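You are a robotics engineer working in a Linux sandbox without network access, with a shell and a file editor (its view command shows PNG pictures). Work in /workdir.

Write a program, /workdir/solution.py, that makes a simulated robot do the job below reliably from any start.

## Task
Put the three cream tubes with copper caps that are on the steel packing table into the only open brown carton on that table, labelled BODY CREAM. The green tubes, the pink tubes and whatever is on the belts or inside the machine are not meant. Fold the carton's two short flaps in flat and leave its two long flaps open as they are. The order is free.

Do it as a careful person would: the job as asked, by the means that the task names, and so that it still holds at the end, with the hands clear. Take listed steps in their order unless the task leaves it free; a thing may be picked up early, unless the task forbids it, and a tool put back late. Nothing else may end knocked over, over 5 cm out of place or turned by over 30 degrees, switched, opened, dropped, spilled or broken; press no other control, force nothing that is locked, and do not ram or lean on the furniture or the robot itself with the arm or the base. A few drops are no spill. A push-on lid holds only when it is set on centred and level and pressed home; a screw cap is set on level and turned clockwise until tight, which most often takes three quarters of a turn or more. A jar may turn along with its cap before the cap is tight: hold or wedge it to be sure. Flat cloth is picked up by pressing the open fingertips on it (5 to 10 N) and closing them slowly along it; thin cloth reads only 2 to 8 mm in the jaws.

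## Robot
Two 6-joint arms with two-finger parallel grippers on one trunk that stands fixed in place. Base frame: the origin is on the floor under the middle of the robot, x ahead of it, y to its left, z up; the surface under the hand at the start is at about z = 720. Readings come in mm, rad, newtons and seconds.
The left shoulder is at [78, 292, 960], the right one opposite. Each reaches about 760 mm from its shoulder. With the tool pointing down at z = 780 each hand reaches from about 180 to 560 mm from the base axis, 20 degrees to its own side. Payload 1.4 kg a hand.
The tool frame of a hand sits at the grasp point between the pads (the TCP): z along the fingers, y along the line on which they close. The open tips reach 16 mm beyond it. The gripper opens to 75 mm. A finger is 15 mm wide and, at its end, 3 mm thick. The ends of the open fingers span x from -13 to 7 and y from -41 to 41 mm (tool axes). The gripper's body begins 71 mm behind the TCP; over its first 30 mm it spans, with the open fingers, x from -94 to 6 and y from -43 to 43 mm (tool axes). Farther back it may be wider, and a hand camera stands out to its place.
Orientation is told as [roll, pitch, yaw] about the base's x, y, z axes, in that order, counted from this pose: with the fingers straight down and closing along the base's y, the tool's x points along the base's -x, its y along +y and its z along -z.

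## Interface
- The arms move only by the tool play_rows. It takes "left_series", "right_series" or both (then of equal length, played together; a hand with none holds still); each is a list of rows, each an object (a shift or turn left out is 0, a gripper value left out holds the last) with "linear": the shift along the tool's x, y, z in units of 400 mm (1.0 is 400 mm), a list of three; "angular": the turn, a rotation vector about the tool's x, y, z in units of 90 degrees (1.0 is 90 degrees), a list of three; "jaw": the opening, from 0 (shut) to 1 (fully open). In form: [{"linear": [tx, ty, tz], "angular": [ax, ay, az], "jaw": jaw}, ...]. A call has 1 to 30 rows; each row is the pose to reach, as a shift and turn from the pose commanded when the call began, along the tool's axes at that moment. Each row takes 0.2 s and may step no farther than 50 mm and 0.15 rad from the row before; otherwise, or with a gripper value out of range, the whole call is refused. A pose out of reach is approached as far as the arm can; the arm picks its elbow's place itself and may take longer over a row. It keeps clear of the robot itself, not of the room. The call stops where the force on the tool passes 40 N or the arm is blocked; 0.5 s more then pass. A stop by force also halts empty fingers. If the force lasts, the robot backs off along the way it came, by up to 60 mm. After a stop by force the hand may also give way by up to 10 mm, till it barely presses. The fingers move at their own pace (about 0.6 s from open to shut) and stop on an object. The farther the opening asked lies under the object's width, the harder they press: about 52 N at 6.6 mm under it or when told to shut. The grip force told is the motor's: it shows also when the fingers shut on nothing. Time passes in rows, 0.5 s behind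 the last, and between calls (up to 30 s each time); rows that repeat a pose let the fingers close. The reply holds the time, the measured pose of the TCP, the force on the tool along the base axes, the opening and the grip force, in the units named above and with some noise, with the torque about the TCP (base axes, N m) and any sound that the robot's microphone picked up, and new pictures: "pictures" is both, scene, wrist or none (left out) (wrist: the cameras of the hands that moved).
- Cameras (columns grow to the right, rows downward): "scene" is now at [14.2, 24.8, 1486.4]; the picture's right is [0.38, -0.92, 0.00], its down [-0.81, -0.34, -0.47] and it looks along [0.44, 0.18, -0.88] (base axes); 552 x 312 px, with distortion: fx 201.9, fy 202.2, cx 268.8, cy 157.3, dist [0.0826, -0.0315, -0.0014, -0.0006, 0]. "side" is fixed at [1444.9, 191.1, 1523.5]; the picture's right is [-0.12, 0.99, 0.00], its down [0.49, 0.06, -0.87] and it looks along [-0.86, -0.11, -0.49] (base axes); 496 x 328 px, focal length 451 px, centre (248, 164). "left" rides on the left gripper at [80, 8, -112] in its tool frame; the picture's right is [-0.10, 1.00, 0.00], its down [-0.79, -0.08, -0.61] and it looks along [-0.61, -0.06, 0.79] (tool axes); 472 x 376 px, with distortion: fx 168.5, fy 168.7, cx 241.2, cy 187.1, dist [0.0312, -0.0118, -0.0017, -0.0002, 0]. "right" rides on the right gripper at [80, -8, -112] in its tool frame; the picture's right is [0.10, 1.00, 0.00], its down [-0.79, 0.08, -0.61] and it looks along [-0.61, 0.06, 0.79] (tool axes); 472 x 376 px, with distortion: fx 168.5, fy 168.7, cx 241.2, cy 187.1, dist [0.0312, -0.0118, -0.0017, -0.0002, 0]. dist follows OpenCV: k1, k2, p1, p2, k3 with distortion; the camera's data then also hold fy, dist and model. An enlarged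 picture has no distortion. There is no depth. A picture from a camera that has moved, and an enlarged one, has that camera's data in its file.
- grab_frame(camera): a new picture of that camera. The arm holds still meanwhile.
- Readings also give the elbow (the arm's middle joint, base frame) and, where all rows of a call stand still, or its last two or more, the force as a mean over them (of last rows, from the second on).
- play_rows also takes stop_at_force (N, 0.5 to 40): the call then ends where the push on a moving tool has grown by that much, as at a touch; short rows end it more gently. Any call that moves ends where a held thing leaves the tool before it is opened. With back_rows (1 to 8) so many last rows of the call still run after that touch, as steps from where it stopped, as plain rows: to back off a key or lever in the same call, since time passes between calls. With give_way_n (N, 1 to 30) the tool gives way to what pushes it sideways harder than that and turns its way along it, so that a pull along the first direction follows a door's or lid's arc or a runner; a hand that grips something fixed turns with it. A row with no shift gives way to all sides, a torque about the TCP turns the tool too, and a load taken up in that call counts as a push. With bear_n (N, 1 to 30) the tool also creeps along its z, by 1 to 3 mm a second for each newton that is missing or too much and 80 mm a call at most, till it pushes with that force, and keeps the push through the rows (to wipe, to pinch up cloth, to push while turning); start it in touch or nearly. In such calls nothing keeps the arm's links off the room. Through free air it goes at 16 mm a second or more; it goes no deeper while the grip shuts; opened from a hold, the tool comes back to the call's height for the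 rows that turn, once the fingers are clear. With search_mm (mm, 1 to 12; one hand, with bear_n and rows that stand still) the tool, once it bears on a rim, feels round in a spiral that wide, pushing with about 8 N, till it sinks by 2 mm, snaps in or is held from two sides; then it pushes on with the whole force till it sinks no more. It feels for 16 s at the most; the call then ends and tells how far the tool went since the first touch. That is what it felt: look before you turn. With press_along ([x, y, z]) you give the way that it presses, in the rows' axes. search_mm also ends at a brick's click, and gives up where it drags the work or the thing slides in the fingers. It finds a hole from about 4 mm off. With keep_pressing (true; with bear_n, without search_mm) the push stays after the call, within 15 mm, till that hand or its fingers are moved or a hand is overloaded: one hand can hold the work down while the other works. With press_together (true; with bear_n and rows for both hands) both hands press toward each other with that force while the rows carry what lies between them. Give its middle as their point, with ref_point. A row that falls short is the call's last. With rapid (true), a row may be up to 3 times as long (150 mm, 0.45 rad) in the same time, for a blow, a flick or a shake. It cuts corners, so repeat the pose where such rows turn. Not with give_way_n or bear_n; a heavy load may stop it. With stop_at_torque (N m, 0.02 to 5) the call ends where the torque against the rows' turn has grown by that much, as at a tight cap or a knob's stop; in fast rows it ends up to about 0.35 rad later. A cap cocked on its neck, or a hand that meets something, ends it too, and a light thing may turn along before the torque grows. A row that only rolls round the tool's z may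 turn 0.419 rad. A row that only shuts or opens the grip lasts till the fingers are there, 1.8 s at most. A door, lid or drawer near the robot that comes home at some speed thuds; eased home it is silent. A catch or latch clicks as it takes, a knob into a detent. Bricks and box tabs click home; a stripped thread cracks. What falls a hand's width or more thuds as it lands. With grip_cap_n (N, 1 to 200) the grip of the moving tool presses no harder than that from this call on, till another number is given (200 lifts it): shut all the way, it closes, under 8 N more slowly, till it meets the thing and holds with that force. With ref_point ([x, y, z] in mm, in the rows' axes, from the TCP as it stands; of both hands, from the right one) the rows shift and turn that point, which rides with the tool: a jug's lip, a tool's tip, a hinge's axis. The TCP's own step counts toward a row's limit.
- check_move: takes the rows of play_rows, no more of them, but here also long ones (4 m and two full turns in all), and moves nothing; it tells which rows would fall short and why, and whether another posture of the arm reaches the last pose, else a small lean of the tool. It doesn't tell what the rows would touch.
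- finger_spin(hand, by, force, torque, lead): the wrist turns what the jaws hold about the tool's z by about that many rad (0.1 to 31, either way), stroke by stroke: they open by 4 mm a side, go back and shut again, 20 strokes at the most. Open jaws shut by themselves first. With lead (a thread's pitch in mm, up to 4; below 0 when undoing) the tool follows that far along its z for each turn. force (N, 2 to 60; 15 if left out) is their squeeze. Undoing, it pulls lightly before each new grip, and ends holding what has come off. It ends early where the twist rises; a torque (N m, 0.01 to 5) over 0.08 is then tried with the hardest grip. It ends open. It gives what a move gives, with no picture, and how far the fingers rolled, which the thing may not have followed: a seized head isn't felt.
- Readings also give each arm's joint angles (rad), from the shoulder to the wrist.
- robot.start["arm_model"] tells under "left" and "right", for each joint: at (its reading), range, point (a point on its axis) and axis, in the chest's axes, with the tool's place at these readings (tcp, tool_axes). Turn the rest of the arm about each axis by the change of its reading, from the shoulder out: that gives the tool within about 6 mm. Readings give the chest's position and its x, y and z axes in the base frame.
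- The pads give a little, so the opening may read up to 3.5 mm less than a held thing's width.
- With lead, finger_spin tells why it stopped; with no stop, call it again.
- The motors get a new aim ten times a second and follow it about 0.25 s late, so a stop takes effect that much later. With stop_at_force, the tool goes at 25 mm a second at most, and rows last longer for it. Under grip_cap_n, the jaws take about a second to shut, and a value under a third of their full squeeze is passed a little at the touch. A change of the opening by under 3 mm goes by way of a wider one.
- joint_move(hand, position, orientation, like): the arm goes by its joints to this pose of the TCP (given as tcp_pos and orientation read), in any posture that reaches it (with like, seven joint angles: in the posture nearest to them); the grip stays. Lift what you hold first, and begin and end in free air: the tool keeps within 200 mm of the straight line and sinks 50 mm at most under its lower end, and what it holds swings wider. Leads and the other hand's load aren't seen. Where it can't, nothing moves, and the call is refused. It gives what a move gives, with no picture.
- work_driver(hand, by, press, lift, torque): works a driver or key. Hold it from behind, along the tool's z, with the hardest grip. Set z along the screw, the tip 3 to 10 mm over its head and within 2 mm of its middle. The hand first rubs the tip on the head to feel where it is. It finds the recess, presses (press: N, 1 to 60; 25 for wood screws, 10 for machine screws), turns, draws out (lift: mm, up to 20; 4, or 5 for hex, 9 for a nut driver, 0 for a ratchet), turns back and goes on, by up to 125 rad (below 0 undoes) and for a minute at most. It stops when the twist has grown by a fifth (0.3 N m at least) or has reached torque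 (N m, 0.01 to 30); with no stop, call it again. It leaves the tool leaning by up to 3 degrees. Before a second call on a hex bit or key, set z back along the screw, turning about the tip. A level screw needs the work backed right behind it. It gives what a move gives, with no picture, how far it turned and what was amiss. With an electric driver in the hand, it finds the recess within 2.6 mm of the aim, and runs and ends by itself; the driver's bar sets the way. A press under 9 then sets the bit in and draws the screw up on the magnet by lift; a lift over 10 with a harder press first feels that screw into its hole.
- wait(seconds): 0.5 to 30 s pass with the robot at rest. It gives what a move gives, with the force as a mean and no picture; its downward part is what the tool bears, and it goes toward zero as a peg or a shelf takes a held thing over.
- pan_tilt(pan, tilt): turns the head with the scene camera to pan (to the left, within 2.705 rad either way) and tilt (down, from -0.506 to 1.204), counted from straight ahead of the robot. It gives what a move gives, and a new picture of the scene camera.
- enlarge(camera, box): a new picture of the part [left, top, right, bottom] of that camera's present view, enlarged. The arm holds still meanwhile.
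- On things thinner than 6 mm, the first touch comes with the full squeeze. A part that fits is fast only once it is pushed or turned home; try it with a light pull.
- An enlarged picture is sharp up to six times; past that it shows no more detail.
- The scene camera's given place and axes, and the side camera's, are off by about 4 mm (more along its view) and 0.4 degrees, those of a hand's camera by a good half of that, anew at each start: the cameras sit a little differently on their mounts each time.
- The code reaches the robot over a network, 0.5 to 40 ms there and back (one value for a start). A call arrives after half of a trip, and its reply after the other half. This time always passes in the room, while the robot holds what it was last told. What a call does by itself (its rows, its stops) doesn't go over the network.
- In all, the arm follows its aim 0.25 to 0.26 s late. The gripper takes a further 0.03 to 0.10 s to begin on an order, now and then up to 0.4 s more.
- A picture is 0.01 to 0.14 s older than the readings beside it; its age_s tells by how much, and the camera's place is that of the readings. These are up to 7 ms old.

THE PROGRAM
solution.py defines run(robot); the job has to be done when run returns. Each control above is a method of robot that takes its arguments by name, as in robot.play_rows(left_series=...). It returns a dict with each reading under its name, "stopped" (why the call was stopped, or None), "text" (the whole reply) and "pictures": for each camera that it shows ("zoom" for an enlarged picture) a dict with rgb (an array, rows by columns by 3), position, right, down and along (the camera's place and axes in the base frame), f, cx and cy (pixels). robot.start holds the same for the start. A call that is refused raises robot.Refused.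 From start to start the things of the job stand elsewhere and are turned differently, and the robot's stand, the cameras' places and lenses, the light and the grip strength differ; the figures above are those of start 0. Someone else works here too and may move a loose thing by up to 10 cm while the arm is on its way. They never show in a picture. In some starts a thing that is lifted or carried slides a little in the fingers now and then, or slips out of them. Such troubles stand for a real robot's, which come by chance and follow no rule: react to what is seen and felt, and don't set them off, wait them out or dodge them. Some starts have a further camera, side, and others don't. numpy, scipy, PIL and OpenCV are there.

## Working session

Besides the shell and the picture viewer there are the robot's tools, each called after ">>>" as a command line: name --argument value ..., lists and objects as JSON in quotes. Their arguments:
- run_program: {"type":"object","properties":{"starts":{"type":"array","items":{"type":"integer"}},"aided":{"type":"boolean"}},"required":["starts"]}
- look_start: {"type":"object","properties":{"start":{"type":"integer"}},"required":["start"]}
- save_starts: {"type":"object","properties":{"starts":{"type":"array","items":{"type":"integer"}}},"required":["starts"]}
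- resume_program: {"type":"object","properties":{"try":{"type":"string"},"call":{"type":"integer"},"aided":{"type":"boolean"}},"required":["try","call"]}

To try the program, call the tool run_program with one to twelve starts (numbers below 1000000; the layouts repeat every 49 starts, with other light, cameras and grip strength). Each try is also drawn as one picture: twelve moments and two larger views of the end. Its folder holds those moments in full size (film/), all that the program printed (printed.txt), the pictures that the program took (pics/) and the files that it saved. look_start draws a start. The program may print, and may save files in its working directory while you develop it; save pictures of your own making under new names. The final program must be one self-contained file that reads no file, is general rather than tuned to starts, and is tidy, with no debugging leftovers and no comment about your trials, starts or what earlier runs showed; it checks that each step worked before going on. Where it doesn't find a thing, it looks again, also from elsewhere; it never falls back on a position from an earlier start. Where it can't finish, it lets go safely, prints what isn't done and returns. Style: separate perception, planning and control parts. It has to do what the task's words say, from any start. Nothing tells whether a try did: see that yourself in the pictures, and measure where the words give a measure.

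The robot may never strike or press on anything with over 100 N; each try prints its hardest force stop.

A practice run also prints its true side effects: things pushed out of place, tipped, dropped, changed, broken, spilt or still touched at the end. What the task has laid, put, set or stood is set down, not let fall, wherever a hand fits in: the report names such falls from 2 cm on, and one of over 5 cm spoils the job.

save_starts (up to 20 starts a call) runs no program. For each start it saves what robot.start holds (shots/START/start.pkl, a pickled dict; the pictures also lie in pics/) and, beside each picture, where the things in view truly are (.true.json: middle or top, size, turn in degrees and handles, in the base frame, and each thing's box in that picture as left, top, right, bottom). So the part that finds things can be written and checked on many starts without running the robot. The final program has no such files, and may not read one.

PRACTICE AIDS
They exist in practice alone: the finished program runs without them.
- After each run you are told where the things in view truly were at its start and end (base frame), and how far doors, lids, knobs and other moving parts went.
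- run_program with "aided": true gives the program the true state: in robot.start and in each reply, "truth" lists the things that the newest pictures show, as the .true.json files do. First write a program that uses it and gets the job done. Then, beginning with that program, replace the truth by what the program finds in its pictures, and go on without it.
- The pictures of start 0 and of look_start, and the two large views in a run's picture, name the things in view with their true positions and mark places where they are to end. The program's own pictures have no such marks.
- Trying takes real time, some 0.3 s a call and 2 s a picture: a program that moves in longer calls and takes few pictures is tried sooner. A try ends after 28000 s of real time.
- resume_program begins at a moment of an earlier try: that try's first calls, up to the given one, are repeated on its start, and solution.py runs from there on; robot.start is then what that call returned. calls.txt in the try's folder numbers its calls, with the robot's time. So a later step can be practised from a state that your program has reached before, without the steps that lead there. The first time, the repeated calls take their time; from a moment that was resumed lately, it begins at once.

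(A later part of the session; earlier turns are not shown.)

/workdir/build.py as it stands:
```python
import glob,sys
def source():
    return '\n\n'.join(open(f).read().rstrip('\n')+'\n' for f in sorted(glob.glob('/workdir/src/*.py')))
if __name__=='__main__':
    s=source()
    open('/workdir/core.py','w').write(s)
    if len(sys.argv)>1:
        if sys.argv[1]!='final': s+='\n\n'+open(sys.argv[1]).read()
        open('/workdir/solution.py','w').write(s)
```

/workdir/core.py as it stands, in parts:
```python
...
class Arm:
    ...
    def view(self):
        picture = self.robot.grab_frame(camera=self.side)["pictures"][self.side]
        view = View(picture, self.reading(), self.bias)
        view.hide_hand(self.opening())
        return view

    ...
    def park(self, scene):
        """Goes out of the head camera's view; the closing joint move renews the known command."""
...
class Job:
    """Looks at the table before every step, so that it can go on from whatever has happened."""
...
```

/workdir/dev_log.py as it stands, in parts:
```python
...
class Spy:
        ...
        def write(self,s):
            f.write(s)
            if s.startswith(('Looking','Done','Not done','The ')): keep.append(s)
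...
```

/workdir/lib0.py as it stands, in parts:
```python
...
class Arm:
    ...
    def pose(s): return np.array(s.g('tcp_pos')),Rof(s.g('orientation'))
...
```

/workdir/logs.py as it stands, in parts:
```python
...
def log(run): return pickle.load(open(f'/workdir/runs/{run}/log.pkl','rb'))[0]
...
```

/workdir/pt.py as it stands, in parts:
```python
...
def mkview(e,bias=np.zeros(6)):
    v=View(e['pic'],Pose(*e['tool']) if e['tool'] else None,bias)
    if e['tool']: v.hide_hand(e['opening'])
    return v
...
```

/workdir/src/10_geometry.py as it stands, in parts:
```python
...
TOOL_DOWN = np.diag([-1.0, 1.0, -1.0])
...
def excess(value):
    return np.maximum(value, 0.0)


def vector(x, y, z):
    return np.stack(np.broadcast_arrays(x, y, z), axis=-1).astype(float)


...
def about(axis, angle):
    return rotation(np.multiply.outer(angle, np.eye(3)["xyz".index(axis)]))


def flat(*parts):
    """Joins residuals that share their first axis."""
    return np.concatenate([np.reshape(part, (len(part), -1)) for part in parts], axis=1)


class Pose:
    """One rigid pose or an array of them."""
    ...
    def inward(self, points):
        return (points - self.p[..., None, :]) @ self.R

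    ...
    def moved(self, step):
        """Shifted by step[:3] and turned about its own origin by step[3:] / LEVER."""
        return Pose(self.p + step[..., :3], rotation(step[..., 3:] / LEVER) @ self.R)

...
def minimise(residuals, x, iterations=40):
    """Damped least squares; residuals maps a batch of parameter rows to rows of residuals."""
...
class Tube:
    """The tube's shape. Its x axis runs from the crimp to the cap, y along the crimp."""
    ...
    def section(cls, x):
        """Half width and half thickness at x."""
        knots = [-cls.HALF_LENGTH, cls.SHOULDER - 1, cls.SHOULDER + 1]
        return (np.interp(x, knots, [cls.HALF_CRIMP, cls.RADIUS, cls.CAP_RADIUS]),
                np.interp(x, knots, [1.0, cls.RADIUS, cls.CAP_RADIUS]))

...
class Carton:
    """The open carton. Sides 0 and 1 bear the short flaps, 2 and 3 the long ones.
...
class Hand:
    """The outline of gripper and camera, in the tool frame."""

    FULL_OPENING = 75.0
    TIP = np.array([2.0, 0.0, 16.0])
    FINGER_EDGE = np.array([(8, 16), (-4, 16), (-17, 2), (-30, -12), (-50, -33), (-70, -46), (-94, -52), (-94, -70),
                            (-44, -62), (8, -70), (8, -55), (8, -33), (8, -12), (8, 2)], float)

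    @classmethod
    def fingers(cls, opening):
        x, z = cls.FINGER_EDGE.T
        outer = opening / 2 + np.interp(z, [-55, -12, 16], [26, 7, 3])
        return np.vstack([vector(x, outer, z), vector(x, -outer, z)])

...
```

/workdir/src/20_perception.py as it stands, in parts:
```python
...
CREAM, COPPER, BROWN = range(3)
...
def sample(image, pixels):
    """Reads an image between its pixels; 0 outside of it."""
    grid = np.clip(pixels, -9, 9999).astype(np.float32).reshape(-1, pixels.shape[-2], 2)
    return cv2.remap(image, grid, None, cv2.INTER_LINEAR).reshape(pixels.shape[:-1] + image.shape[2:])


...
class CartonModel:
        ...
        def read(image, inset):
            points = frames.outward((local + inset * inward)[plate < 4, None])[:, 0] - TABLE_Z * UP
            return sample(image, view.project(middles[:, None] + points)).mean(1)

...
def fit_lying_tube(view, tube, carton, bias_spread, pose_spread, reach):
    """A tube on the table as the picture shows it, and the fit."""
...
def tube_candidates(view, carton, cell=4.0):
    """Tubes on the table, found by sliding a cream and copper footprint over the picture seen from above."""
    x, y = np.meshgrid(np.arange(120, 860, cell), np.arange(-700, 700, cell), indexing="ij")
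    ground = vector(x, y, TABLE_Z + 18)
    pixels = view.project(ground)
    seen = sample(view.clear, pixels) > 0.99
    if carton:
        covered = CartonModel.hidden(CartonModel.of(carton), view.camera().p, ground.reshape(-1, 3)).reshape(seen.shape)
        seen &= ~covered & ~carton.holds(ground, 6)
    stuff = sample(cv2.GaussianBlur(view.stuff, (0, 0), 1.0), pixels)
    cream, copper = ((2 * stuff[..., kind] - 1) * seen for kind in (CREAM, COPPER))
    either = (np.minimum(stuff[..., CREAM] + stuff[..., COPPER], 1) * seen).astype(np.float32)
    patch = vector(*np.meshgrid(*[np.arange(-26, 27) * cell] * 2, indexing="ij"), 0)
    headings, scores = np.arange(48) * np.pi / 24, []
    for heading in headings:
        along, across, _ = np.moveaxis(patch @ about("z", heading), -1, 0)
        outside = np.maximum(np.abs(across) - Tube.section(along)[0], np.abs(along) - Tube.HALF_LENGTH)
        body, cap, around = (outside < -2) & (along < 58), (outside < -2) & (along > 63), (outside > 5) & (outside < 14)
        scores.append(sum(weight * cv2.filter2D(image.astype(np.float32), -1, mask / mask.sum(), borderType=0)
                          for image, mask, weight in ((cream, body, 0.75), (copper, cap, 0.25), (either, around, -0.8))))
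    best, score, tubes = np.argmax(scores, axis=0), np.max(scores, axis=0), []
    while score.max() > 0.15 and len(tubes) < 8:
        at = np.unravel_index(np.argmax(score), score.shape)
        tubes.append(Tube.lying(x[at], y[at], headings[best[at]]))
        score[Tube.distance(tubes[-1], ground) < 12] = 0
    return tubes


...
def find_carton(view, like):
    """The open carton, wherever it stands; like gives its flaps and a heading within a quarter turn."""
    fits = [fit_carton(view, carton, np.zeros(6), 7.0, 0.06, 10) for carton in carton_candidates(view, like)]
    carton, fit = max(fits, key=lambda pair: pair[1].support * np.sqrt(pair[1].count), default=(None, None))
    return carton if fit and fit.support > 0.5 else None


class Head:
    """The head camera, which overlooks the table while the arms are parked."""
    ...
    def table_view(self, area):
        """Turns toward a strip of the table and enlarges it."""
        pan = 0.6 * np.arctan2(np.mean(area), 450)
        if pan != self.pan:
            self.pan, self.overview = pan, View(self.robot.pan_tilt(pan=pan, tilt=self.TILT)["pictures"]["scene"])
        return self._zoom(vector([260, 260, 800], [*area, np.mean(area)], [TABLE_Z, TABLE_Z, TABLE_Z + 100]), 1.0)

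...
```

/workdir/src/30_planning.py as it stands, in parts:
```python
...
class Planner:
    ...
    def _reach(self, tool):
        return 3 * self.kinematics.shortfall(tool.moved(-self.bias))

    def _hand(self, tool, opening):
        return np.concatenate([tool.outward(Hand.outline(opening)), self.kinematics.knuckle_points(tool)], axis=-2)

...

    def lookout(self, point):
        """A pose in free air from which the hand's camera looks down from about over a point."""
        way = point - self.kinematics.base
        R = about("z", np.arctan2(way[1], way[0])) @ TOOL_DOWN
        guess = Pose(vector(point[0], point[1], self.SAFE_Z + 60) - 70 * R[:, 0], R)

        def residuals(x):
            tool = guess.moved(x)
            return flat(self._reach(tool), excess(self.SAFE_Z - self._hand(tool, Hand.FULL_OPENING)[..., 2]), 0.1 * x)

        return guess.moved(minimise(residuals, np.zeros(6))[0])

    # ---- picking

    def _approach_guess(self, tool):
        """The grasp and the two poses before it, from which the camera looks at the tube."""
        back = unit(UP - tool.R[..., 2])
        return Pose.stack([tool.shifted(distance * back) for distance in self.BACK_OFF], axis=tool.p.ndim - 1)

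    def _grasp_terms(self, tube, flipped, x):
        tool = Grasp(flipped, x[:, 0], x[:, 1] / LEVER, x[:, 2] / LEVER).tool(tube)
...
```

View /workdir/v/a.png

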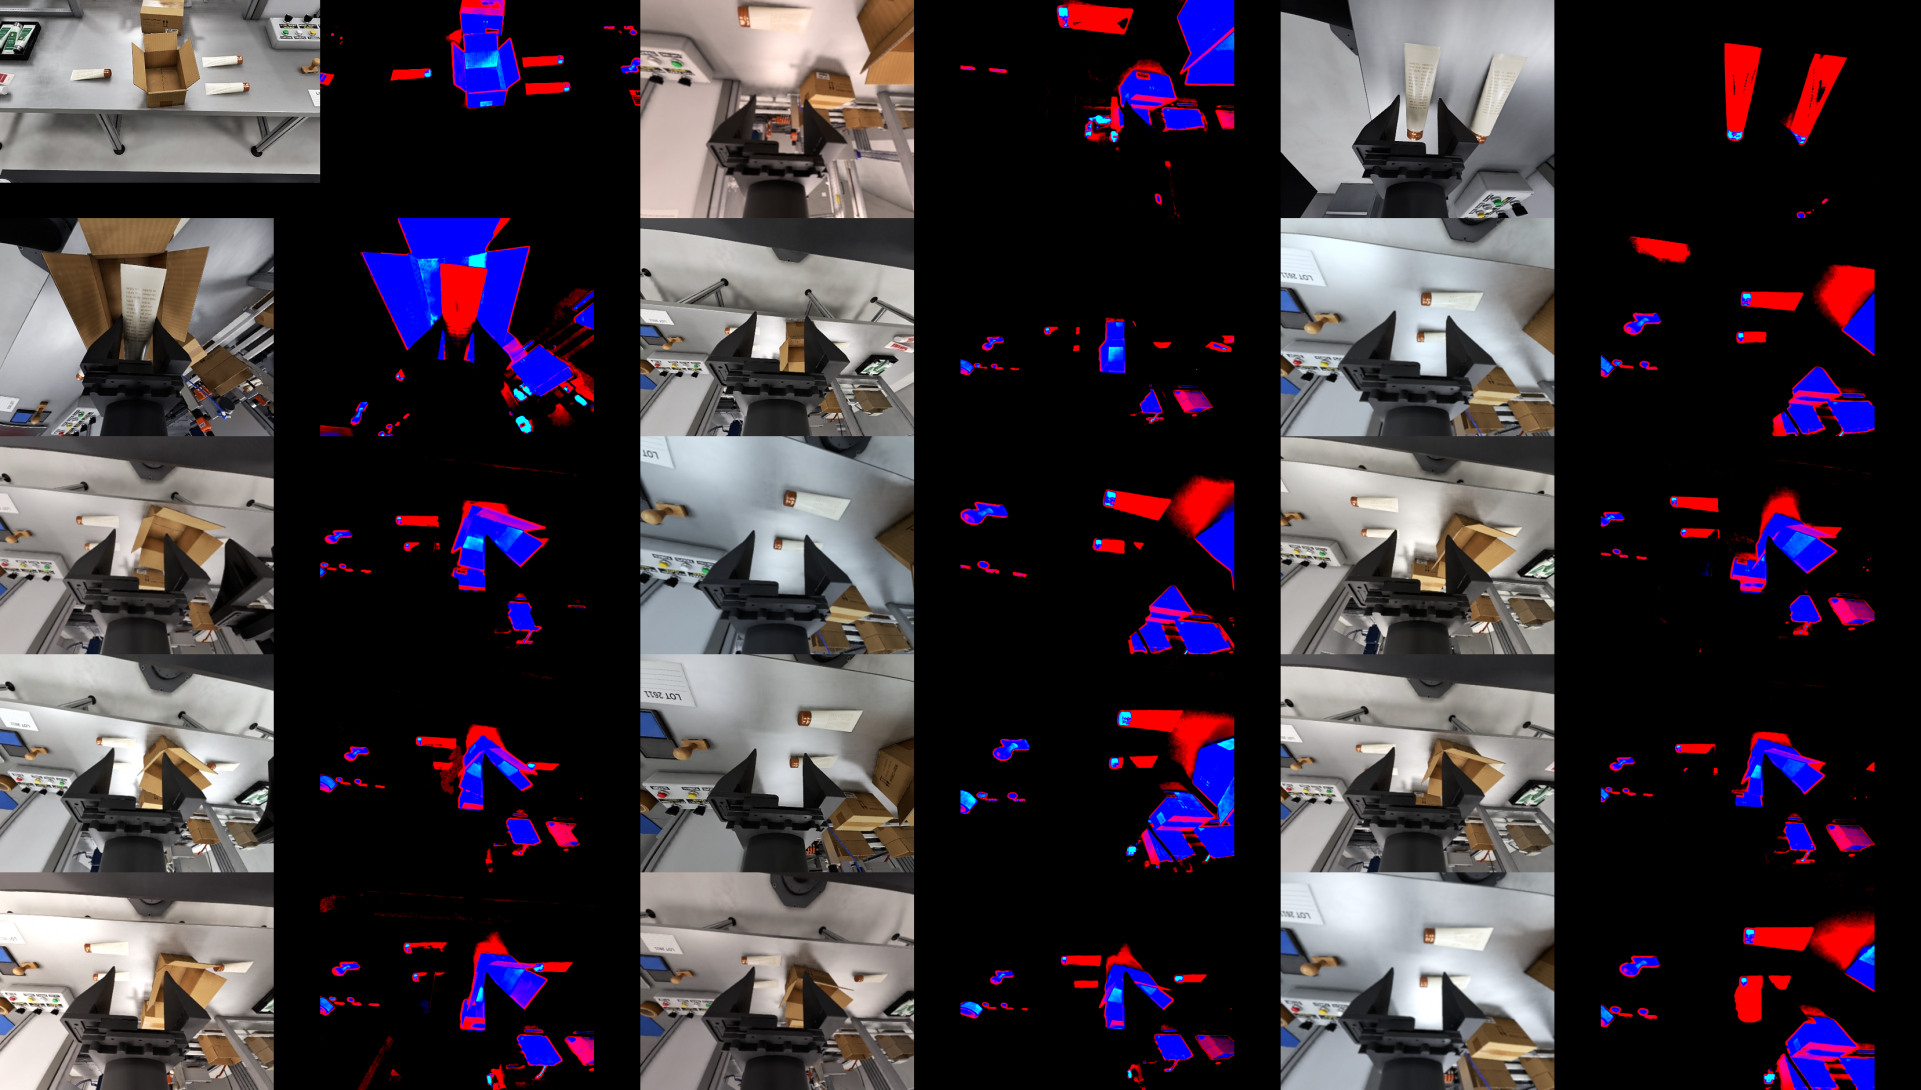

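```bash
cd /workdir && grep -v "sup 0.[0-4]" runs/013_start6/trace.txt | sed -n '42,140p' | cut -c1-220
```

```text
SWINGPLAN side 1 to 90 left cost 3 
      swing left t=121.0 p=[ 201.   520.5 1018.6] lag=[-1.  -0.5  1.4] o=0.0  
      travel left t=127.2 p=[369.5 -20.4 920.9] lag=[-1.   0.2 -6.4] o=0.0  
         TRUE [('left ', -35.0), ('right', -35.0), ('back ', -35.0), ('front', -35.0)] [[531.0, -6.0, 777.0], [580.0, 304.0, 730.0], [520.0, -257.0, 730.0], [660.0, -256.0, 730.0]]
   #27 carton [540.2  -3.1] 6.7 flaps [-38.4 -36.3 -37.  -36.7] +-[1.7 1.1] bias [ 4.4 -4.4  4.  -3.  -2.  -0. ] sup 0.87/93 
      swing left t=128.9 p=[382.7 -23.6 883.4] lag=[ 1.1  2.  -5.7] o=0.0  
         TRUE [('left ', -35.0), ('right', -35.0), ('front', -35.0), ('back ', -35.0)] [[531.0, -6.0, 777.0], [580.0, 304.0, 730.0], [520.0, -257.0, 730.0], [660.0, -256.0, 730.0]]
   #28 carton [540.3  -3.1] 6.7 flaps [-38.4 -36.2 -37.  -36.9] +-[1.7 0.9] bias [ 3.1 -5.5  4.5 -2.8 -1.7 -0.5] sup 0.81/80 
      swing left t=131.7 p=[451.9 -13.  899.5] lag=[ 2.3 -0.4 -2.3] o=0.0  
         TRUE [('left ', 19.2), ('right', -35.0), ('back ', -35.0), ('front', -35.0)] [[531.0, -6.0, 777.0], [580.0, 304.0, 730.0], [520.0, -257.0, 730.0], [660.0, -256.0, 730.0]]
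   #29 carton [540.2  -3.1] 6.7 flaps [-38.   18.3 -36.2 -36.4] +-[1.6 0.9] bias [ 4.3 -5.6  5.6 -2.7 -2.  -0. ] sup 0.81/103 
      swing left t=134.0 p=[490.  -10.8 868.7] lag=[ 1.7  1.5 -4.4] o=0.0  
         TRUE [('left ', 71.8), ('right', -35.0), ('back ', -35.0), ('front', -35.0)] [[531.0, -6.0, 777.0], [580.0, 304.0, 730.0], [520.0, -257.0, 730.0], [660.0, -256.0, 730.0]]
   #30 carton [540.2  -3.1] 6.7 flaps [-38.2  72.8 -36.3 -36.5] +-[1.6 1.7] bias [ 5.5 -5.6  5.1 -1.9 -2.2 -0.3] sup 0.87/85 
      swing left t=135.2 p=[495.2 -10.1 857.6] lag=[ 0.5  1.  -4.3] o=0.0  
         TRUE [('left ', 84.2), ('right', -35.0), ('back ', -35.0), ('front', -35.0)] [[531.0, -6.0, 777.0], [580.0, 304.0, 730.0], [520.0, -257.0, 730.0], [660.0, -256.0, 730.0]]
   #31 carton [540.2  -3.1] 6.7 flaps [-38.3  85.5 -36.4 -36.6] +-[1.7 2.3] bias [ 5.7 -5.7  4.6 -1.6 -2.2 -0.4] sup 0.86/81 
      swing left t=136.2 p=[495.4 -10.  855.4] lag=[ 0.9  0.8 -6.2] o=0.0  
         TRUE [('left ', 86.3), ('right', -35.0), ('back ', -35.0), ('front', -35.0)] [[531.0, -6.0, 777.0], [580.0, 304.0, 730.0], [520.0, -257.0, 730.0], [660.0, -256.0, 730.0]]
   #32 carton [540.2  -3.1] 6.7 flaps [-38.3  88.1 -36.4 -36.6] +-[1.7 2.6] bias [ 5.7 -5.8  4.5 -1.5 -2.2 -0.4] sup 0.84/79 
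      withdraw left t=137.8 p=[494.5  -9.5 905.2] lag=[ 0.6  0.5 -1. ] o=0.0  
      travel left t=144.3 p=[ 206.9  516.1 1022.8] lag=[-1.2 -1.9  1.7] o=0.0  
         TRUE [('left ', 86.3), ('right', -35.0)] [[531.0, -6.0, 777.0], [580.0, 304.0, 730.0], [520.0, -257.0, 730.0], [660.0, -256.0, 730.0]]
   #35 carton [540.4  -3. ] 6.7 flaps [-39.1  86.7 -36.8 -36.9] +-[3.6 1.4] bias [0. 0. 0. 0. 0. 0.] sup 0.87/163 
SURVEY carton [540.4  -3. ] 6.7 flaps [-39.1  86.7 -36.8 -36.9] loose [] filled 0 (4.1s)
SWINGPLAN side 0 to 90 left cost 194 (1.2s)
SWINGPLAN side 0 to 90 left cost 194 (1.1s)
      swing left t=156.1 p=[ 201.3  521.5 1018.5] lag=[-1.3 -1.5  1.5] o=0.0  
      travel left t=162.5 p=[676.8  75.8 924.5] lag=[-0.7 -1.6 -9.7] o=0.0  
         TRUE [('left ', 86.3), ('right', -35.0), ('back ', -35.0), ('front', -35.0)] [[531.0, -6.0, 777.0], [580.0, 304.0, 730.0], [520.0, -257.0, 730.0], [660.0, -256.0, 730.0]]
   #40 carton [540.4  -3. ] 6.7 flaps [-37.4  87.3 -36.2 -36.9] +-[1.4 1.1] bias [ 6.4  1.3  7.5 -0.9 -2.3  0.8] sup 0.84/108 
      swing left t=164.3 p=[696.4  52.3 896.7] lag=[-1.3 -0.7 -6.9] o=0.0  
         TRUE [('left ', 86.3), ('right', -35.0), ('back ', -35.0), ('front', -35.0), ('front', -8.0)] [[531.0, -6.0, 777.0], [580.0, 304.0, 730.0], [520.0, -257.0, 730.0], [660.0, -256.0, 730.0]]
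   #41 carton [540.4  -3. ] 6.7 flaps [-37.1  87.4 -36.  -36.5] +-[1.3 1. ] bias [ 5.8  1.8  7.2 -1.  -2.5  1. ] sup 0.81/95 
      swing left t=167.2 p=[622.4  41.5 902.2] lag=[-6.9 -2.9 -3.5] o=0.0  
         TRUE [('left ', 86.2), ('right', -4.2), ('back ', -35.0), ('front', -35.0)] [[512.0, -14.0, 777.0], [580.0, 304.0, 730.0], [520.0, -257.0, 730.0], [660.0, -256.0, 730.0]]
   #42 carton [540.4  -3. ] 6.7 flaps [168.9  86.7 -36.6 -36.9] +-[1.7 1.3] bias [ 8.   2.   5.2 -0.3 -7.3  1.1] sup 0.50/85 
   #42 carton [540.4  -3. ] 6.7 flaps [168.9  86.7 -36.6 -36.9] +-[1.7 1.3] bias [ 8.   2.   5.2 -0.3 -7.3  1.1] sup 0.50/85 (1.3s)
Looking again: the carton is not where it was
      withdraw left t=169.9 p=[632.5  38.7 951.4] lag=[ 2.3  2.1 -4.8] o=0.0  
      travel left t=176.2 p=[ 208.9  522.9 1025.2] lag=[-3.1 -1.1  2. ] o=0.0  
         TRUE [('left ', 86.2), ('right', -3.8)] [[512.0, -14.0, 777.0], [580.0, 304.0, 730.0], [520.0, -257.0, 730.0], [660.0, -256.0, 730.0]]
   #45 carton [520.9 -10.6] 8.5 flaps [ -3.1  86.6 -36.8 -36.8] +-[1.1 1.5] bias [0. 0. 0. 0. 0. 0.] sup 0.84/158 
   #45 carton [520.9 -10.6] 8.5 flaps [ -3.1  86.6 -36.8 -36.8] +-[1.1 1.5] bias [0. 0. 0. 0. 0. 0.] sup 0.84/158 (1.2s)
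SURVEY carton [520.9 -10.6] 8.5 flaps [ -3.1  86.6 -36.8 -36.8] loose [] filled 0 (5.5s)
SWINGPLAN side 0 to 90 left cost 13 
SWINGPLAN side 0 to 90 left cost 13 
      swing left t=188.2 p=[ 201.6  521.3 1018.3] lag=[-1.6 -1.3  1.7] o=0.0  
      travel left t=194.0 p=[618.1  40.7 942.7] lag=[ 0.9 -2.5 -4.5] o=0.0  
         TRUE [('left ', 86.2), ('right', -3.8), ('back ', -35.0), ('front', -35.0)] [[512.0, -14.0, 777.0], [580.0, 304.0, 730.0], [520.0, -257.0, 730.0], [660.0, -256.0, 730.0]]
   #50 carton [520.8 -10.6] 8.5 flaps [ -2.6  86.6 -36.9 -36.8] +-[1.1 1.7] bias [ 6.7  5.2  6.5  0.2 -3.1  1.2] sup 0.79/73 
      swing left t=195.8 p=[639.4  23.7 913.1] lag=[-0.4 -1.6 -5.1] o=0.0  
         TRUE [('left ', 86.2), ('right', -3.8), ('back ', -35.0), ('front', -35.0)] [[512.0, -14.0, 777.0], [580.0, 304.0, 730.0], [520.0, -257.0, 730.0], [660.0, -256.0, 730.0]]
   #51 carton [520.9 -10.6] 8.5 flaps [ -4.2  86.6 -36.9 -36.6] +-[1.  1.7] bias [ 7.2  5.9  5.7 -0.1 -3.   1.1] sup 0.76/73 
      swing left t=198.6 p=[573.5  10.5 880.7] lag=[-2.6 -0.4  1.3] o=0.0  
         TRUE [('left ', 86.2), ('right', 53.2), ('back ', -35.0), ('front', -35.0)] [[511.0, -14.0, 777.0], [580.0, 304.0, 730.0], [520.0, -257.0, 730.0], [660.0, -256.0, 730.0]]
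   #52 carton [520.8 -10.6] 8.5 flaps [ 56.3  86.6 -36.6 -36.4] +-[0.7 1.6] bias [10.2  4.4  5.  -0.3 -2.8  0.7] sup 0.75/90 
      swing left t=200.8 p=[562.8   9.5 872.2] lag=[-1.7 -1.7 -6.2] o=0.0  
         TRUE [('left ', 86.1), ('right', 67.7), ('back ', -34.9), ('front', -34.9)] [[511.0, -14.0, 777.0], [580.0, 304.0, 730.0], [520.0, -257.0, 730.0], [660.0, -256.0, 730.0]]
   #53 carton [520.9 -10.6] 8.5 flaps [ 69.   86.4 -36.7 -36.5] +-[0.8 1.5] bias [10.5  3.5  5.3 -0.1 -3.3  0.5] sup 0.76/86 
      swing left t=202.8 p=[559.5   6.6 858.1] lag=[-2.3 -1.1 -6.1] o=0.0  
         TRUE [('left ', 86.1), ('right', 83.4), ('back ', -34.9), ('front', -34.9)] [[511.0, -14.0, 777.0], [580.0, 304.0, 730.0], [520.0, -257.0, 730.0], [660.0, -256.0, 730.0]]
   #54 carton [520.9 -10.6] 8.5 flaps [ 84.9  86.3 -36.7 -36.5] +-[0.9 1.2] bias [11.   3.6  4.9 -0.  -3.2  0.5] sup 0.85/83 
      swing left t=204.6 p=[559.4   6.  852.9] lag=[-2.  -0.7 -6.5] o=0.0  
         TRUE [('left ', 86.1), ('right', 88.3), ('back ', -34.9), ('front', -34.9)] [[511.0, -14.0, 777.0], [580.0, 304.0, 730.0], [520.0, -257.0, 730.0], [660.0, -256.0, 730.0]]
   #55 carton [520.9 -10.6] 8.5 flaps [ 89.6  86.3 -36.7 -36.6] +-[1.  1.2] bias [11.3  3.6  4.8 -0.3 -3.2  0.6] sup 0.86/82 
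      withdraw left t=206.9 p=[559.3   6.4 907. ] lag=[-1.4  0.1 -2.6] o=0.0  
      travel left t=213.4 p=[ 212.7  524.8 1025.5] lag=[-1.4 -1.2 -0.7] o=0.0  
         TRUE [('left ', 86.1), ('right', 88.6)] [[511.0, -14.0, 777.0], [580.0, 304.0, 730.0], [520.0, -257.0, 730.0], [660.0, -256.0, 730.0]]
   #58 carton [519.7 -10.6] 8.6 flaps [ 89.1  86.  -36.7 -36.6] +-[1.3 1.5] bias [0. 0. 0. 0. 0. 0.] sup 0.87/156 
SURVEY carton [519.7 -10.6] 8.6 flaps [ 89.1  86.  -36.7 -36.6] loose [] filled 0 (4.2s)
Not done: 3 of the tubes are not known to be in the carton
```

```bash
cd /workdir && grep -v "sup 0.[0-4]" runs/013_start21/trace.txt | grep -v "TRUE\|lower \|^      move" | cut -c1-170 | head -120
```

```text
      travel left t=2.8 p=[ 198.9  519.2 1020.1] lag=[ 1.1  0.8 -0.1] o=74.9  
      travel right t=7.2 p=[ 198.8 -518.4 1017.3] lag=[ 1.2 -1.6  2.7] o=74.9  
   #1 carton [451.4 110.5] -44.0 flaps [-36.3 -36.  -35.8 -36.4] +-[2.4 1.3] bias [0. 0. 0. 0. 0. 0.] sup 0.90/160 
   #2 carton [451.4 110. ] -44.0 flaps [-36.6 -35.5 -36.9 -35.9] +-[1.4 0.6] bias [0. 0. 0. 0. 0. 0.] sup 0.88/150 
   #2 tube [432.6 352.9] -90.4 bias [0. 0. 0. 0. 0. 0.] sup 0.94/76 
   #2 tube [ 370.4 -209.1] -90.3 bias [0. 0. 0. 0. 0. 0.] sup 0.89/67 
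   #2 tube [ 510.7 -208.9] -90.4 bias [0. 0. 0. 0. 0. 0.] sup 0.89/67 
SURVEY carton [451.4 110. ] -44.0 flaps [-36.6 -35.5 -36.9 -35.9] loose [[433.0, 353.0], [370.0, -209.0], [511.0, -209.0]] filled 0 (5.0s)
PLAN total 55 flaps [-36.6 -35.5] right cost 28 tube [ 370.4 -209.1] flip True place -13 pitch 8 tilt 0 Slot(lane=34.0, lift=0.0) end 0 (30.7s)
      travel right t=46.3 p=[ 372.7 -203.   832.5] lag=[-2.6  1.6 -4.3] o=59.7  
   #3 tube [ 370.4 -209.3] -90.4 bias [-0.2  2.5  0.8 -0.7  0.6  3.2] sup 0.92/69 
      pick right t=48.1 p=[ 373.4 -200.1  775.5] lag=[-3.1  2.6 -4.2] o=59.7  
   #4 tube [ 370.3 -209.5] -90.4 bias [ 0.1  3.5 -0.  -0.7  0.5  3.5] sup 0.94/54 
      pick right t=49.9 p=[ 370.4 -195.1  737.3] lag=[-3.1  2.7 -8.1] o=59.8  
      settle_on right t=50.6 p=[ 370.3 -194.9  736.9] lag=[ -3.    2.5 -11.5] o=59.8  
      pick right t=51.7 p=[ 373.1 -194.6  736.8] lag=[ -5.8   2.2 -11.4] o=46.9  
      withdraw right t=53.7 p=[ 365.  -200.2  821.7] lag=[ 5.1 -1.6  6.5] o=46.9  
   #5 held d=[-0.5 -0.2 -0.7 -0.5  1.2  0.6] tip [-20.8   3.   -7.7] sup 0.81/29 
   descent cost 10 rest [-2.3 18.7 25.1] 
      travel right t=58.4 p=[433.9 113.1 935.9] lag=[0.1 3.  2.3] o=46.9  
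   #6 held d=[ 1.   0.3 -0.4 -1.1  1.  -0. ] tip [-19.8   2.7  -8.3] sup 0.94/28 
   #6 carton [451.4 110. ] -44.0 flaps [-36.6 -35.5 -36.8 -36.1] +-[1.7 1.5] bias [ 4.8 -2.4 -4.6 -4.3 -0.5  3.3] sup 0.92/81 
   descent cost 10 rest [-2.3 18.1 25.1] 
      place right t=61.0 p=[436.8 114.  869. ] lag=[ 0.7  0.3 -1.1] o=46.9  
   #7 held d=[-0.5  0.1 -0.3 -0.3  0.1 -0.4] tip [-20.4   2.6  -8.5] sup 1.00/26 
   #7 carton [451.4 110. ] -44.0 flaps [-36.6 -35.5 -36.7 -36. ] +-[1.7 1.5] bias [ 2.5 -1.1 -3.8 -3.7 -0.4  3.9] sup 0.90/76 
   descent cost 10 rest [-2.4 18.2 25. ] 
   lowered: tube at [464.4 124.6 745.4] 
      let_go right t=71.7 p=[457.1 138.5 752.1] lag=[ -2.9  -0.1 -11.4] o=57.7  
      withdraw right t=74.7 p=[435.3 112.  926.2] lag=[-1.3  3.1 11.2] o=57.7  
   #8 carton [451.4 110. ] -44.0 flaps [-36.6 -35.6 -36.9 -36.3] +-[1.7 1.4] bias [ 3.3 -0.8 -5.  -3.9 -0.7  3.9] sup 0.88/98 
   filling 0.33 
      travel right t=81.4 p=[ 205.1 -520.3 1013.5] lag=[-1.8 -0.5  1.5] o=57.7  
   #10 carton [452.7 108.1] -44.3 flaps [-36.6 -35.4 -37.3 -35.9] +-[1.4 0.6] bias [0. 0. 0. 0. 0. 0.] sup 0.87/150 
   #10 tube [432.6 352.9] -90.4 bias [0. 0. 0. 0. 0. 0.] sup 0.94/76 
   #10 tube [ 510.8 -208.9] -90.4 bias [0. 0. 0. 0. 0. 0.] sup 0.89/67 
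SURVEY carton [452.7 108.1] -44.3 flaps [-36.6 -35.4 -37.3 -35.9] loose [[433.0, 353.0], [511.0, -209.0]] filled 1 (2.3s)
PLAN total 27 flaps [-36.6 -35.4] left cost 21 tube [432.6 352.9] flip True place -12 pitch -1 tilt -0 Slot(lane=-34.0, lift=0.0) end 0 (10.8s)
      travel left t=101.0 p=[432.6 368.9 832.7] lag=[ 0.2 -0.6 -4.5] o=59.8  
   #11 tube [432.2 352.7] -90.4 bias [ 6.8  2.9  1.5  0.5 -5.9  1.1] sup 0.78/68 
      pick left t=102.8 p=[433.5 367.9 774.8] lag=[-1.2 -0.5 -3.6] o=59.8  
   #12 tube [432.6 352.5] -90.4 bias [ 5.1  3.6  1.4  0.3 -5.1  1. ] sup 0.81/57 
      pick left t=104.5 p=[433.8 367.3 735.6] lag=[-2.3 -1.  -6. ] o=59.8  
      pick left t=105.7 p=[433.1 367.5 735.2] lag=[-1.6 -1.2 -5.6] o=47.2  
      withdraw left t=107.6 p=[427.4 368.  819.7] lag=[ 5.4 -0.   8.5] o=47.2  
   #13 held d=[-0.2  0.3 -0.6  0.6  0.1 -1.5] tip [-18.2   0.3 -10.1] sup 0.84/28 
   descent cost 7 rest [ -1.3 -13.6  22.3] 
      travel left t=111.8 p=[432.  111.4 934.9] lag=[-0.4 -1.6  0.5] o=47.2  
   #14 held d=[-0.1  0.3 -0.7  0.3  0.5  0. ] tip [-18.3   0.  -10.8] sup 0.82/37 
   #14 carton [452.8 108.1] -44.3 flaps [-36.6 -35.6 -37.5 -36.2] +-[1.7 1.6] bias [-0.2 -4.8  1.1 -7.7 -5.7  1.9] sup 0.91/79 
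   descent cost 7 rest [ -1.3 -13.1  22.6] 
      place left t=114.6 p=[432.4 108.9 867. ] lag=[ 0.3  0.8 -1.9] o=47.2  
   #15 held d=[ 0.2  0.1 -0.   0.3  0.2 -0. ] tip [-18.1  -0.  -10.8] sup 0.80/33 
   #15 carton [452.8 108.1] -44.3 flaps [-36.6 -35.7 -37.5 -36. ] +-[1.7 1.5] bias [-2.  -7.7 -1.1 -7.  -7.7  2.2] sup 0.86/63 
   descent cost 7 rest [ -1.3 -12.5  22.6] 
   lowered: tube at [445.   97.7 762.5] 
      let_go left t=122.3 p=[434.  108.3 767.1] lag=[ -1.2   2.7 -13.8] o=58.3  
      withdraw left t=125.1 p=[431.6 113.7 927.4] lag=[-0.8 -2.2  6.6] o=58.4  
   #16 carton [452.7 108.1] -44.3 flaps [-36.5 -35.5 -37.1 -35.9] +-[1.7 1.5] bias [-1.8 -7.4 -1.  -5.9 -8.   2.4] sup 0.88/96 
   filling 0.64 
      travel left t=130.3 p=[ 197.5  512.  1016.4] lag=[0.7 0.6 2.6] o=58.4  
   #18 carton [452.8 108.2] -44.3 flaps [-36.5 -35.5 -37.3 -35.9] +-[1.4 0.6] bias [0. 0. 0. 0. 0. 0.] sup 0.88/150 
   #18 tube [ 510.8 -208.9] -90.4 bias [0. 0. 0. 0. 0. 0.] sup 0.89/67 
SURVEY carton [452.8 108.2] -44.3 flaps [-36.5 -35.5 -37.3 -35.9] loose [[511.0, -209.0]] filled 2 (2.3s)
PLAN total 6 flaps [-36.5 -35.5] right cost 6 tube [ 510.8 -208.9] flip False place 35 pitch 8 tilt 5 Slot(lane=0.0, lift=16.0) end 0 (3.7s)
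      travel right t=142.7 p=[ 507.4 -254.4  838.9] lag=[-1.7  1.9 -5.4] o=60.0  
   #19 tube [ 510.9 -208.9] -90.5 bias [-1.  -1.  -1.5 -2.3  1.7  3.5] sup 0.90/74 
      pick right t=144.4 p=[ 510.3 -250.   782.2] lag=[-1.9  1.5 -5.5] o=60.0  
   #20 tube [ 510.7 -208.9] -90.6 bias [-0.3 -0.9 -1.4 -2.6  1.5  3.7] sup 0.89/72 
      pick right t=146.2 p=[ 511.7 -246.6  738.8] lag=[-3.6  2.2 -5.5] o=60.0  
      pick right t=147.5 p=[ 510.6 -245.2  737.7] lag=[-2.5  0.8 -4.4] o=41.4  
      withdraw right t=149.5 p=[ 498.9 -251.4  822.8] lag=[ 6.6 -1.1 10.6] o=41.4  
   #21 held d=[-0.8 -0.8  1.7 -2.1 -3.5 -3.3] tip [ 36.2   0.8 -12.2] sup 0.88/25 
   descent cost 61 rest [ 2.5  3.6 46.3] 
      travel right t=153.8 p=[461.3  66.9 934.8] lag=[2.7 1.8 4.7] o=41.4  
   #22 held d=[-0.7 -0.7  2.   2.6  2.1  1.8] tip [ 37.   -0.3 -10.5] sup 0.91/48 
   #22 carton [452.8 108.2] -44.3 flaps [-36.4 -35.5 -37.2 -36. ] +-[0.7 1.7] bias [ 7.8 -6.2 -4.2 -5.5  0.1  3.3] sup 0.93/81 
   descent cost 44 rest [ 2.2  4.  45.5] 
      place right t=156.4 p=[463.4  67.  873.1] lag=[ 1.9  4.2 -1.7] o=41.4  
   #23 held d=[ 0.1 -0.3  0.   0.9 -0.  -0.2] tip [ 36.9  -0.7 -10.4] sup 0.94/41 
   #23 carton [452.8 108.2] -44.3 flaps [-35.1 -35.5 -37.3 -36.3] +-[0.6 1.7] bias [ 8.4 -6.1 -1.9 -5.5  0.1  3.8] sup 0.91/68 
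   descent cost 46 rest [ 2.1  4.1 45.6] 
   lowered: tube at [459.4 109.8 773.7] 
      let_go right t=164.1 p=[488.6  82.  784. ] lag=[-3.8  4.  -8.9] o=52.6  
      withdraw right t=166.6 p=[467.1  68.8 926.2] lag=[1.  1.1 9.4] o=52.6  
   #24 carton [452.9 108.2] -44.3 flaps [-36.1 -35.5 -37.5 -36.3] +-[1.2 1.7] bias [ 6.9 -5.6 -5.5 -5.9  0.9  3.1] sup 0.88/95 
   filling 0.54 
      travel right t=173.3 p=[ 209.2 -525.5 1013.3] lag=[-2.3 -0.1  1.2] o=52.6  
   #26 carton [453.2 108.9] -43.9 flaps [-36.2 -35.3 -37.3 -35.9] +-[1.4 0.6] bias [0. 0. 0. 0. 0. 0.] sup 0.88/151 
SURVEY carton [453.2 108.9] -43.9 flaps [-36.2 -35.3 -37.3 -35.9] loose [] filled 3 (1.8s)
SWINGPLAN side 0 to 90 right cost 6 (1.9s)
SWINGPLAN side 1 to 90 left cost 3 (1.1s)
SWINGPLAN side 1 to 90 left cost 3 (1.1s)
      swing left t=181.9 p=[ 200.1  519.6 1019.1] lag=[-0.1  0.4  0.9] o=0.0  
      travel left t=185.3 p=[330.2 228.6 916.5] lag=[ 0.2 -2.3  0.2] o=0.0  
   #27 carton [453.2 108.9] -43.9 flaps [-36.2 -36.5 -37.1 -35.9] +-[1.6 1.2] bias [ -0.4   3.9   8.7  -1.  -10.7   2. ] sup 0.76/133 (1.1s)
      swing left t=188.1 p=[342.  217.9 882. ] lag=[-1.2 -0.3 -3.6] o=0.0  
   #28 carton [453.2 108.9] -43.9 flaps [-36.3 -36.  -37.  -35.9] +-[1.6 1. ] bias [  0.4   3.5   8.5  -2.  -10.    2.1] sup 0.80/122 
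      swing left t=191.4 p=[391.4 169.1 897.8] lag=[ 1.3 -1.3 -0.9] o=0.0  
   #29 carton [453.2 108.9] -43.9 flaps [-36.2  20.7 -36.9 -35.8] +-[1.6 1.3] bias [ 1.2 -0.4  7.4 -3.6 -9.7  2.1] sup 0.81/110 
      swing left t=193.5 p=[417.1 143.6 866.8] lag=[ 1.8 -1.  -2.5] o=0.0  
   #30 carton [453.2 108.9] -43.9 flaps [-36.3  73.  -36.9 -35.7] +-[1.5 4.5] bias [  0.9  -2.7   5.9  -3.8 -10.2   2.4] sup 0.85/88 
      swing left t=194.7 p=[418.7 140.  854.8] lag=[ 1.9 -1.6 -2.3] o=0.0  
   #31 carton [453.2 108.9] -43.9 flaps [-36.2  84.1 -37.  -36. ] +-[1.5 5.5] bias [  0.9  -2.8   4.8  -4.  -10.4   2.3] sup 0.83/85 
      swing left t=195.8 p=[419.6 138.8 848. ] lag=[ 1.4 -0.9 -1.5] o=0.0  ['heard: thud']
   #32 carton [453.2 108.9] -43.9 flaps [-36.1  90.4 -36.9 -36. ] +-[1.5 4.3] bias [  1.2  -3.2   4.6  -4.2 -10.4   2.3] sup 0.82/84 
      withdraw left t=197.4 p=[419.3 139.7 896.7] lag=[2.  0.6 7.4] o=0.0  
      travel left t=201.9 p=[ 200.9  516.3 1022.5] lag=[0.3 0.5 2.1] o=0.0  
   #34 carton [452.9 109.2] -43.9 flaps [-36.7  90.9 -37.  -35.8] +-[1.4 1.5] bias [0. 0. 0. 0. 0. 0.] sup 0.89/155 
SURVEY carton [452.9 109.2] -43.9 flaps [-36.7  90.9 -37.  -35.8] loose [] filled 3 (2.0s)
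SWINGPLAN side 0 to 90 right cost 5 (1.4s)
SWINGPLAN side 0 to 90 right cost 5 (1.3s)
      swing right t=209.0 p=[ 200.9 -520.5 1019. ] lag=[-0.9  0.5  1. ] o=0.0  
      travel right t=214.8 p=[552.2 -25.7 918.2] lag=[-1.6  3.3 -4.8] o=0.0  
   #35 carton [452.9 109.2] -43.9 flaps [-36.7  90.9 -37.  -35.7] +-[1.2 1.7] bias [ 0.4 -0.4 -2.5 -3.6  1.2  2.8] sup 0.90/62 
      swing right t=216.6 p=[558.1  -9.  884.1] lag=[ 0.4  2.5 -6.5] o=0.0  
   #36 carton [452.9 109.2] -43.9 flaps [-36.4  90.9 -37.  -35.7] +-[1.1 1.7] bias [ 1.5 -1.3 -3.2 -4.1  1.   2.7] sup 0.95/62 
      swing right t=219.4 p=[509.   40.7 889.9] lag=[-1.5  3.1  7.2] o=0.0  
   #37 carton [452.9 109.2] -43.9 flaps [ 17.7  90.8 -37.  -36.4] +-[0.8 1.6] bias [ 2.8 -1.5 -4.  -4.3  0.4  2.8] sup 0.80/88 
      swing right t=221.7 p=[481.8  70.2 871.6] lag=[-0.6  0.4 -5.8] o=0.0  
```

```bash
cd /workdir && python3 - <<'E'
s=open('src/20_perception.py').read()
old=s[s.index('    stuff = sample(cv2.GaussianBlur(view.stuff, (0, 0), 1.0), pixels)'):s.index('    best, score, tubes = ')]
new='''    stuff = sample(cv2.GaussianBlur(view.stuff, (0, 0), 1.0), pixels)
    cream, copper = ((2 * stuff[..., kind] - 1) * seen for kind in (CREAM, COPPER))
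    either, glow = np.minimum(stuff[..., CREAM] + stuff[..., COPPER], 1) * seen, sample(view.contrast, pixels)[..., 0]
    patch = vector(*np.meshgrid(*[np.arange(-26, 27) * cell] * 2, indexing="ij"), 0)

    def mean(image, mask):
        return cv2.filter2D(image.astype(np.float32), -1, mask / mask.sum(), borderType=cv2.BORDER_CONSTANT)

    headings, scores = np.arange(48) * np.pi / 24, []
    for heading in headings:
        along, across, _ = np.moveaxis(patch @ about("z", heading), -1, 0)
        outside = np.maximum(np.abs(across) - Tube.section(along)[0], np.abs(along) - Tube.HALF_LENGTH)
        body, cap, around = (outside < -2) & (along < 58), (outside < -2) & (along > 63), (outside > 5) & (outside < 14)
        inner, outer = (mean(glow * seen, mask) / (mean(seen, mask) + 1e-3) for mask in (body, around))
        scores.append(0.6 * mean(cream, body) + 0.3 * mean(copper, cap) - 0.6 * mean(either, around)
                      + 0.4 * np.clip((inner - outer) / 0.25, -1, 1) * mean(seen, body) * (mean(seen, around) > 0.2))
'''
s=s.replace(old,new)
open('src/20_perception.py','w').write(s)
s=open('src/30_planning.py').read()
old=s[s.index('    def lookout'):s.index('    # ---- picking')]
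new='''    def lookout(self, point):
        """A pose in free air from which the hand's camera sees a point on the table clear of the fingers."""
        way = point - self.kinematics.base
        guess = Pose(vector(point[0], point[1], self.SAFE_Z + 60), about("z", np.arctan2(way[1], way[0])) @ TOOL_DOWN)

        def residuals(x):
            tool = guess.moved(x)
            sight = tool.inward(point[None])[:, 0] - Hand.CAMERA
            return flat(self._reach(tool), excess(self.SAFE_Z - self._hand(tool, Hand.FULL_OPENING)[..., 2]), 0.1 * x,
                        0.5 * (sight[:, :2] - np.outer(sight[:, 2], [-0.25, 0.0])))

        return guess.moved(minimise(residuals, np.zeros(6))[0])

'''
open('src/30_planning.py','w').write(s.replace(old,new))
s=open('src/10_geometry.py').read()
s=s.replace("    TIP = np.array([2.0, 0.0, 16.0])\n","    TIP, CAMERA = np.array([2.0, 0.0, 16.0]), np.array([80.0, 0.0, -112.0])\n")
open('src/10_geometry.py','w').write(s)
E
python3 build.py
cat > dev_head.py <<'E'
exec(open.__self__.compile('pass','x','exec')) if False else None
E
python3 - <<'E'
s=open('/workdir/dev_log.py').read()
s+='''
def _collect(robot):
    job=Job(robot)
    for arm in job.arms: arm.park(job.scene)
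    for area in Head.AREAS: job.head.table_view(area)
_run=_collect
'''
open('/workdir/dev_head.py','w').write(s)
E
python3 build.py dev_head.py; cat > d7.py <<'E'
from pt import *
import sys,glob
for run in sys.argv[1:]:
    run=run.split('/')[-1]; c=None
    for i,e in enumerate(log(run)):
        if 'table_view' not in e['tag'] or 'dist' in e['pic']: continue
        v=mkview(e); t0=time.process_time()
        c=c or find_carton(v,Carton(0.,0.,0.))
        C=tube_candidates(v,c)
        F=[fit_lying_tube(v,t,c,np.zeros(6),7.0,10) for t in C]
        print(run,i,c and (c.pose.p[:2].round().tolist(),round(np.degrees(c.heading))),[(t.p[:2].round().astype(int).tolist(),round(np.degrees(t.heading())),round(float(f.support),2),int(f.count)) for t,f in F],round(time.process_time()-t0,1))
        if i>6: break
E
python3 d7.py 013_start6 013_start21
```

```text
013_start6 1 ([541.0, -2.0], 7) [([592, 304], -90, 0.92, 76), ([530, -258], -90, 0.9, 66), ([671, -258], -90, 0.9, 66), ([666, -192], 100, 0.67, 45), ([774, 113], -166, 0.28, 33), ([840, 127], -8, 0.25, 54), ([533, -180], 85, 0.3, 57), ([811, 92], -91, 0.16, 46)] 6.4
013_start6 4 ([541.0, -2.0], 7) [([674, -263], -90, 0.9, 66), ([532, -263], -90, 0.91, 66), ([668, -196], 100, 0.58, 54), ([527, -195], 98, 0.38, 77), ([691, -179], 68, 0.22, 47)] 3.7
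013_start6 6 ([541.0, -2.0], 7) [([590, 307], -90, 0.92, 76), ([836, 129], -7, 0.26, 57), ([772, 125], -173, 0.42, 41), ([803, 96], -83, 0.04, 44), ([857, 161], 37, 0.08, 55), ([584, 372], 99, 0.42, 66), ([507, 671], 135, 0.19, 68), ([768, 92], -142, 0.1, 22)] 3.8
013_start6 11 ([541.0, -2.0], 7) [([592, 304], -90, 0.92, 76), ([530, -258], -90, 0.9, 66), ([671, -258], -90, 0.9, 66), ([665, -191], 100, 0.66, 45), ([774, 113], -166, 0.28, 32), ([840, 127], -7, 0.25, 54), ([532, -180], 84, 0.3, 56), ([812, 88], -82, 0.07, 47)] 4.0
013_start21 1 ([451.0, 110.0], -44) [([432, 353], -90, 0.95, 76), ([370, -209], -90, 0.92, 67), ([511, -209], -90, 0.91, 67), ([853, 29], 75, 0.23, 65), ([505, -144], 98, 0.37, 76), ([460, 308], -60, 0.29, 43), ([345, 182], 16, 0.14, 51), ([427, 417], 99, 0.36, 70)] 6.8
013_start21 9 ([451.0, 110.0], -44) [([432, 353], -90, 0.95, 76), ([511, -209], -90, 0.91, 67), ([853, 29], 75, 0.23, 65), ([505, -144], 98, 0.37, 76), ([461, 309], -61, 0.29, 43), ([346, 172], 15, 0.11, 50), ([428, 416], 99, 0.36, 69), ([858, -43], -75, 0.08, 64)] 4.1
```

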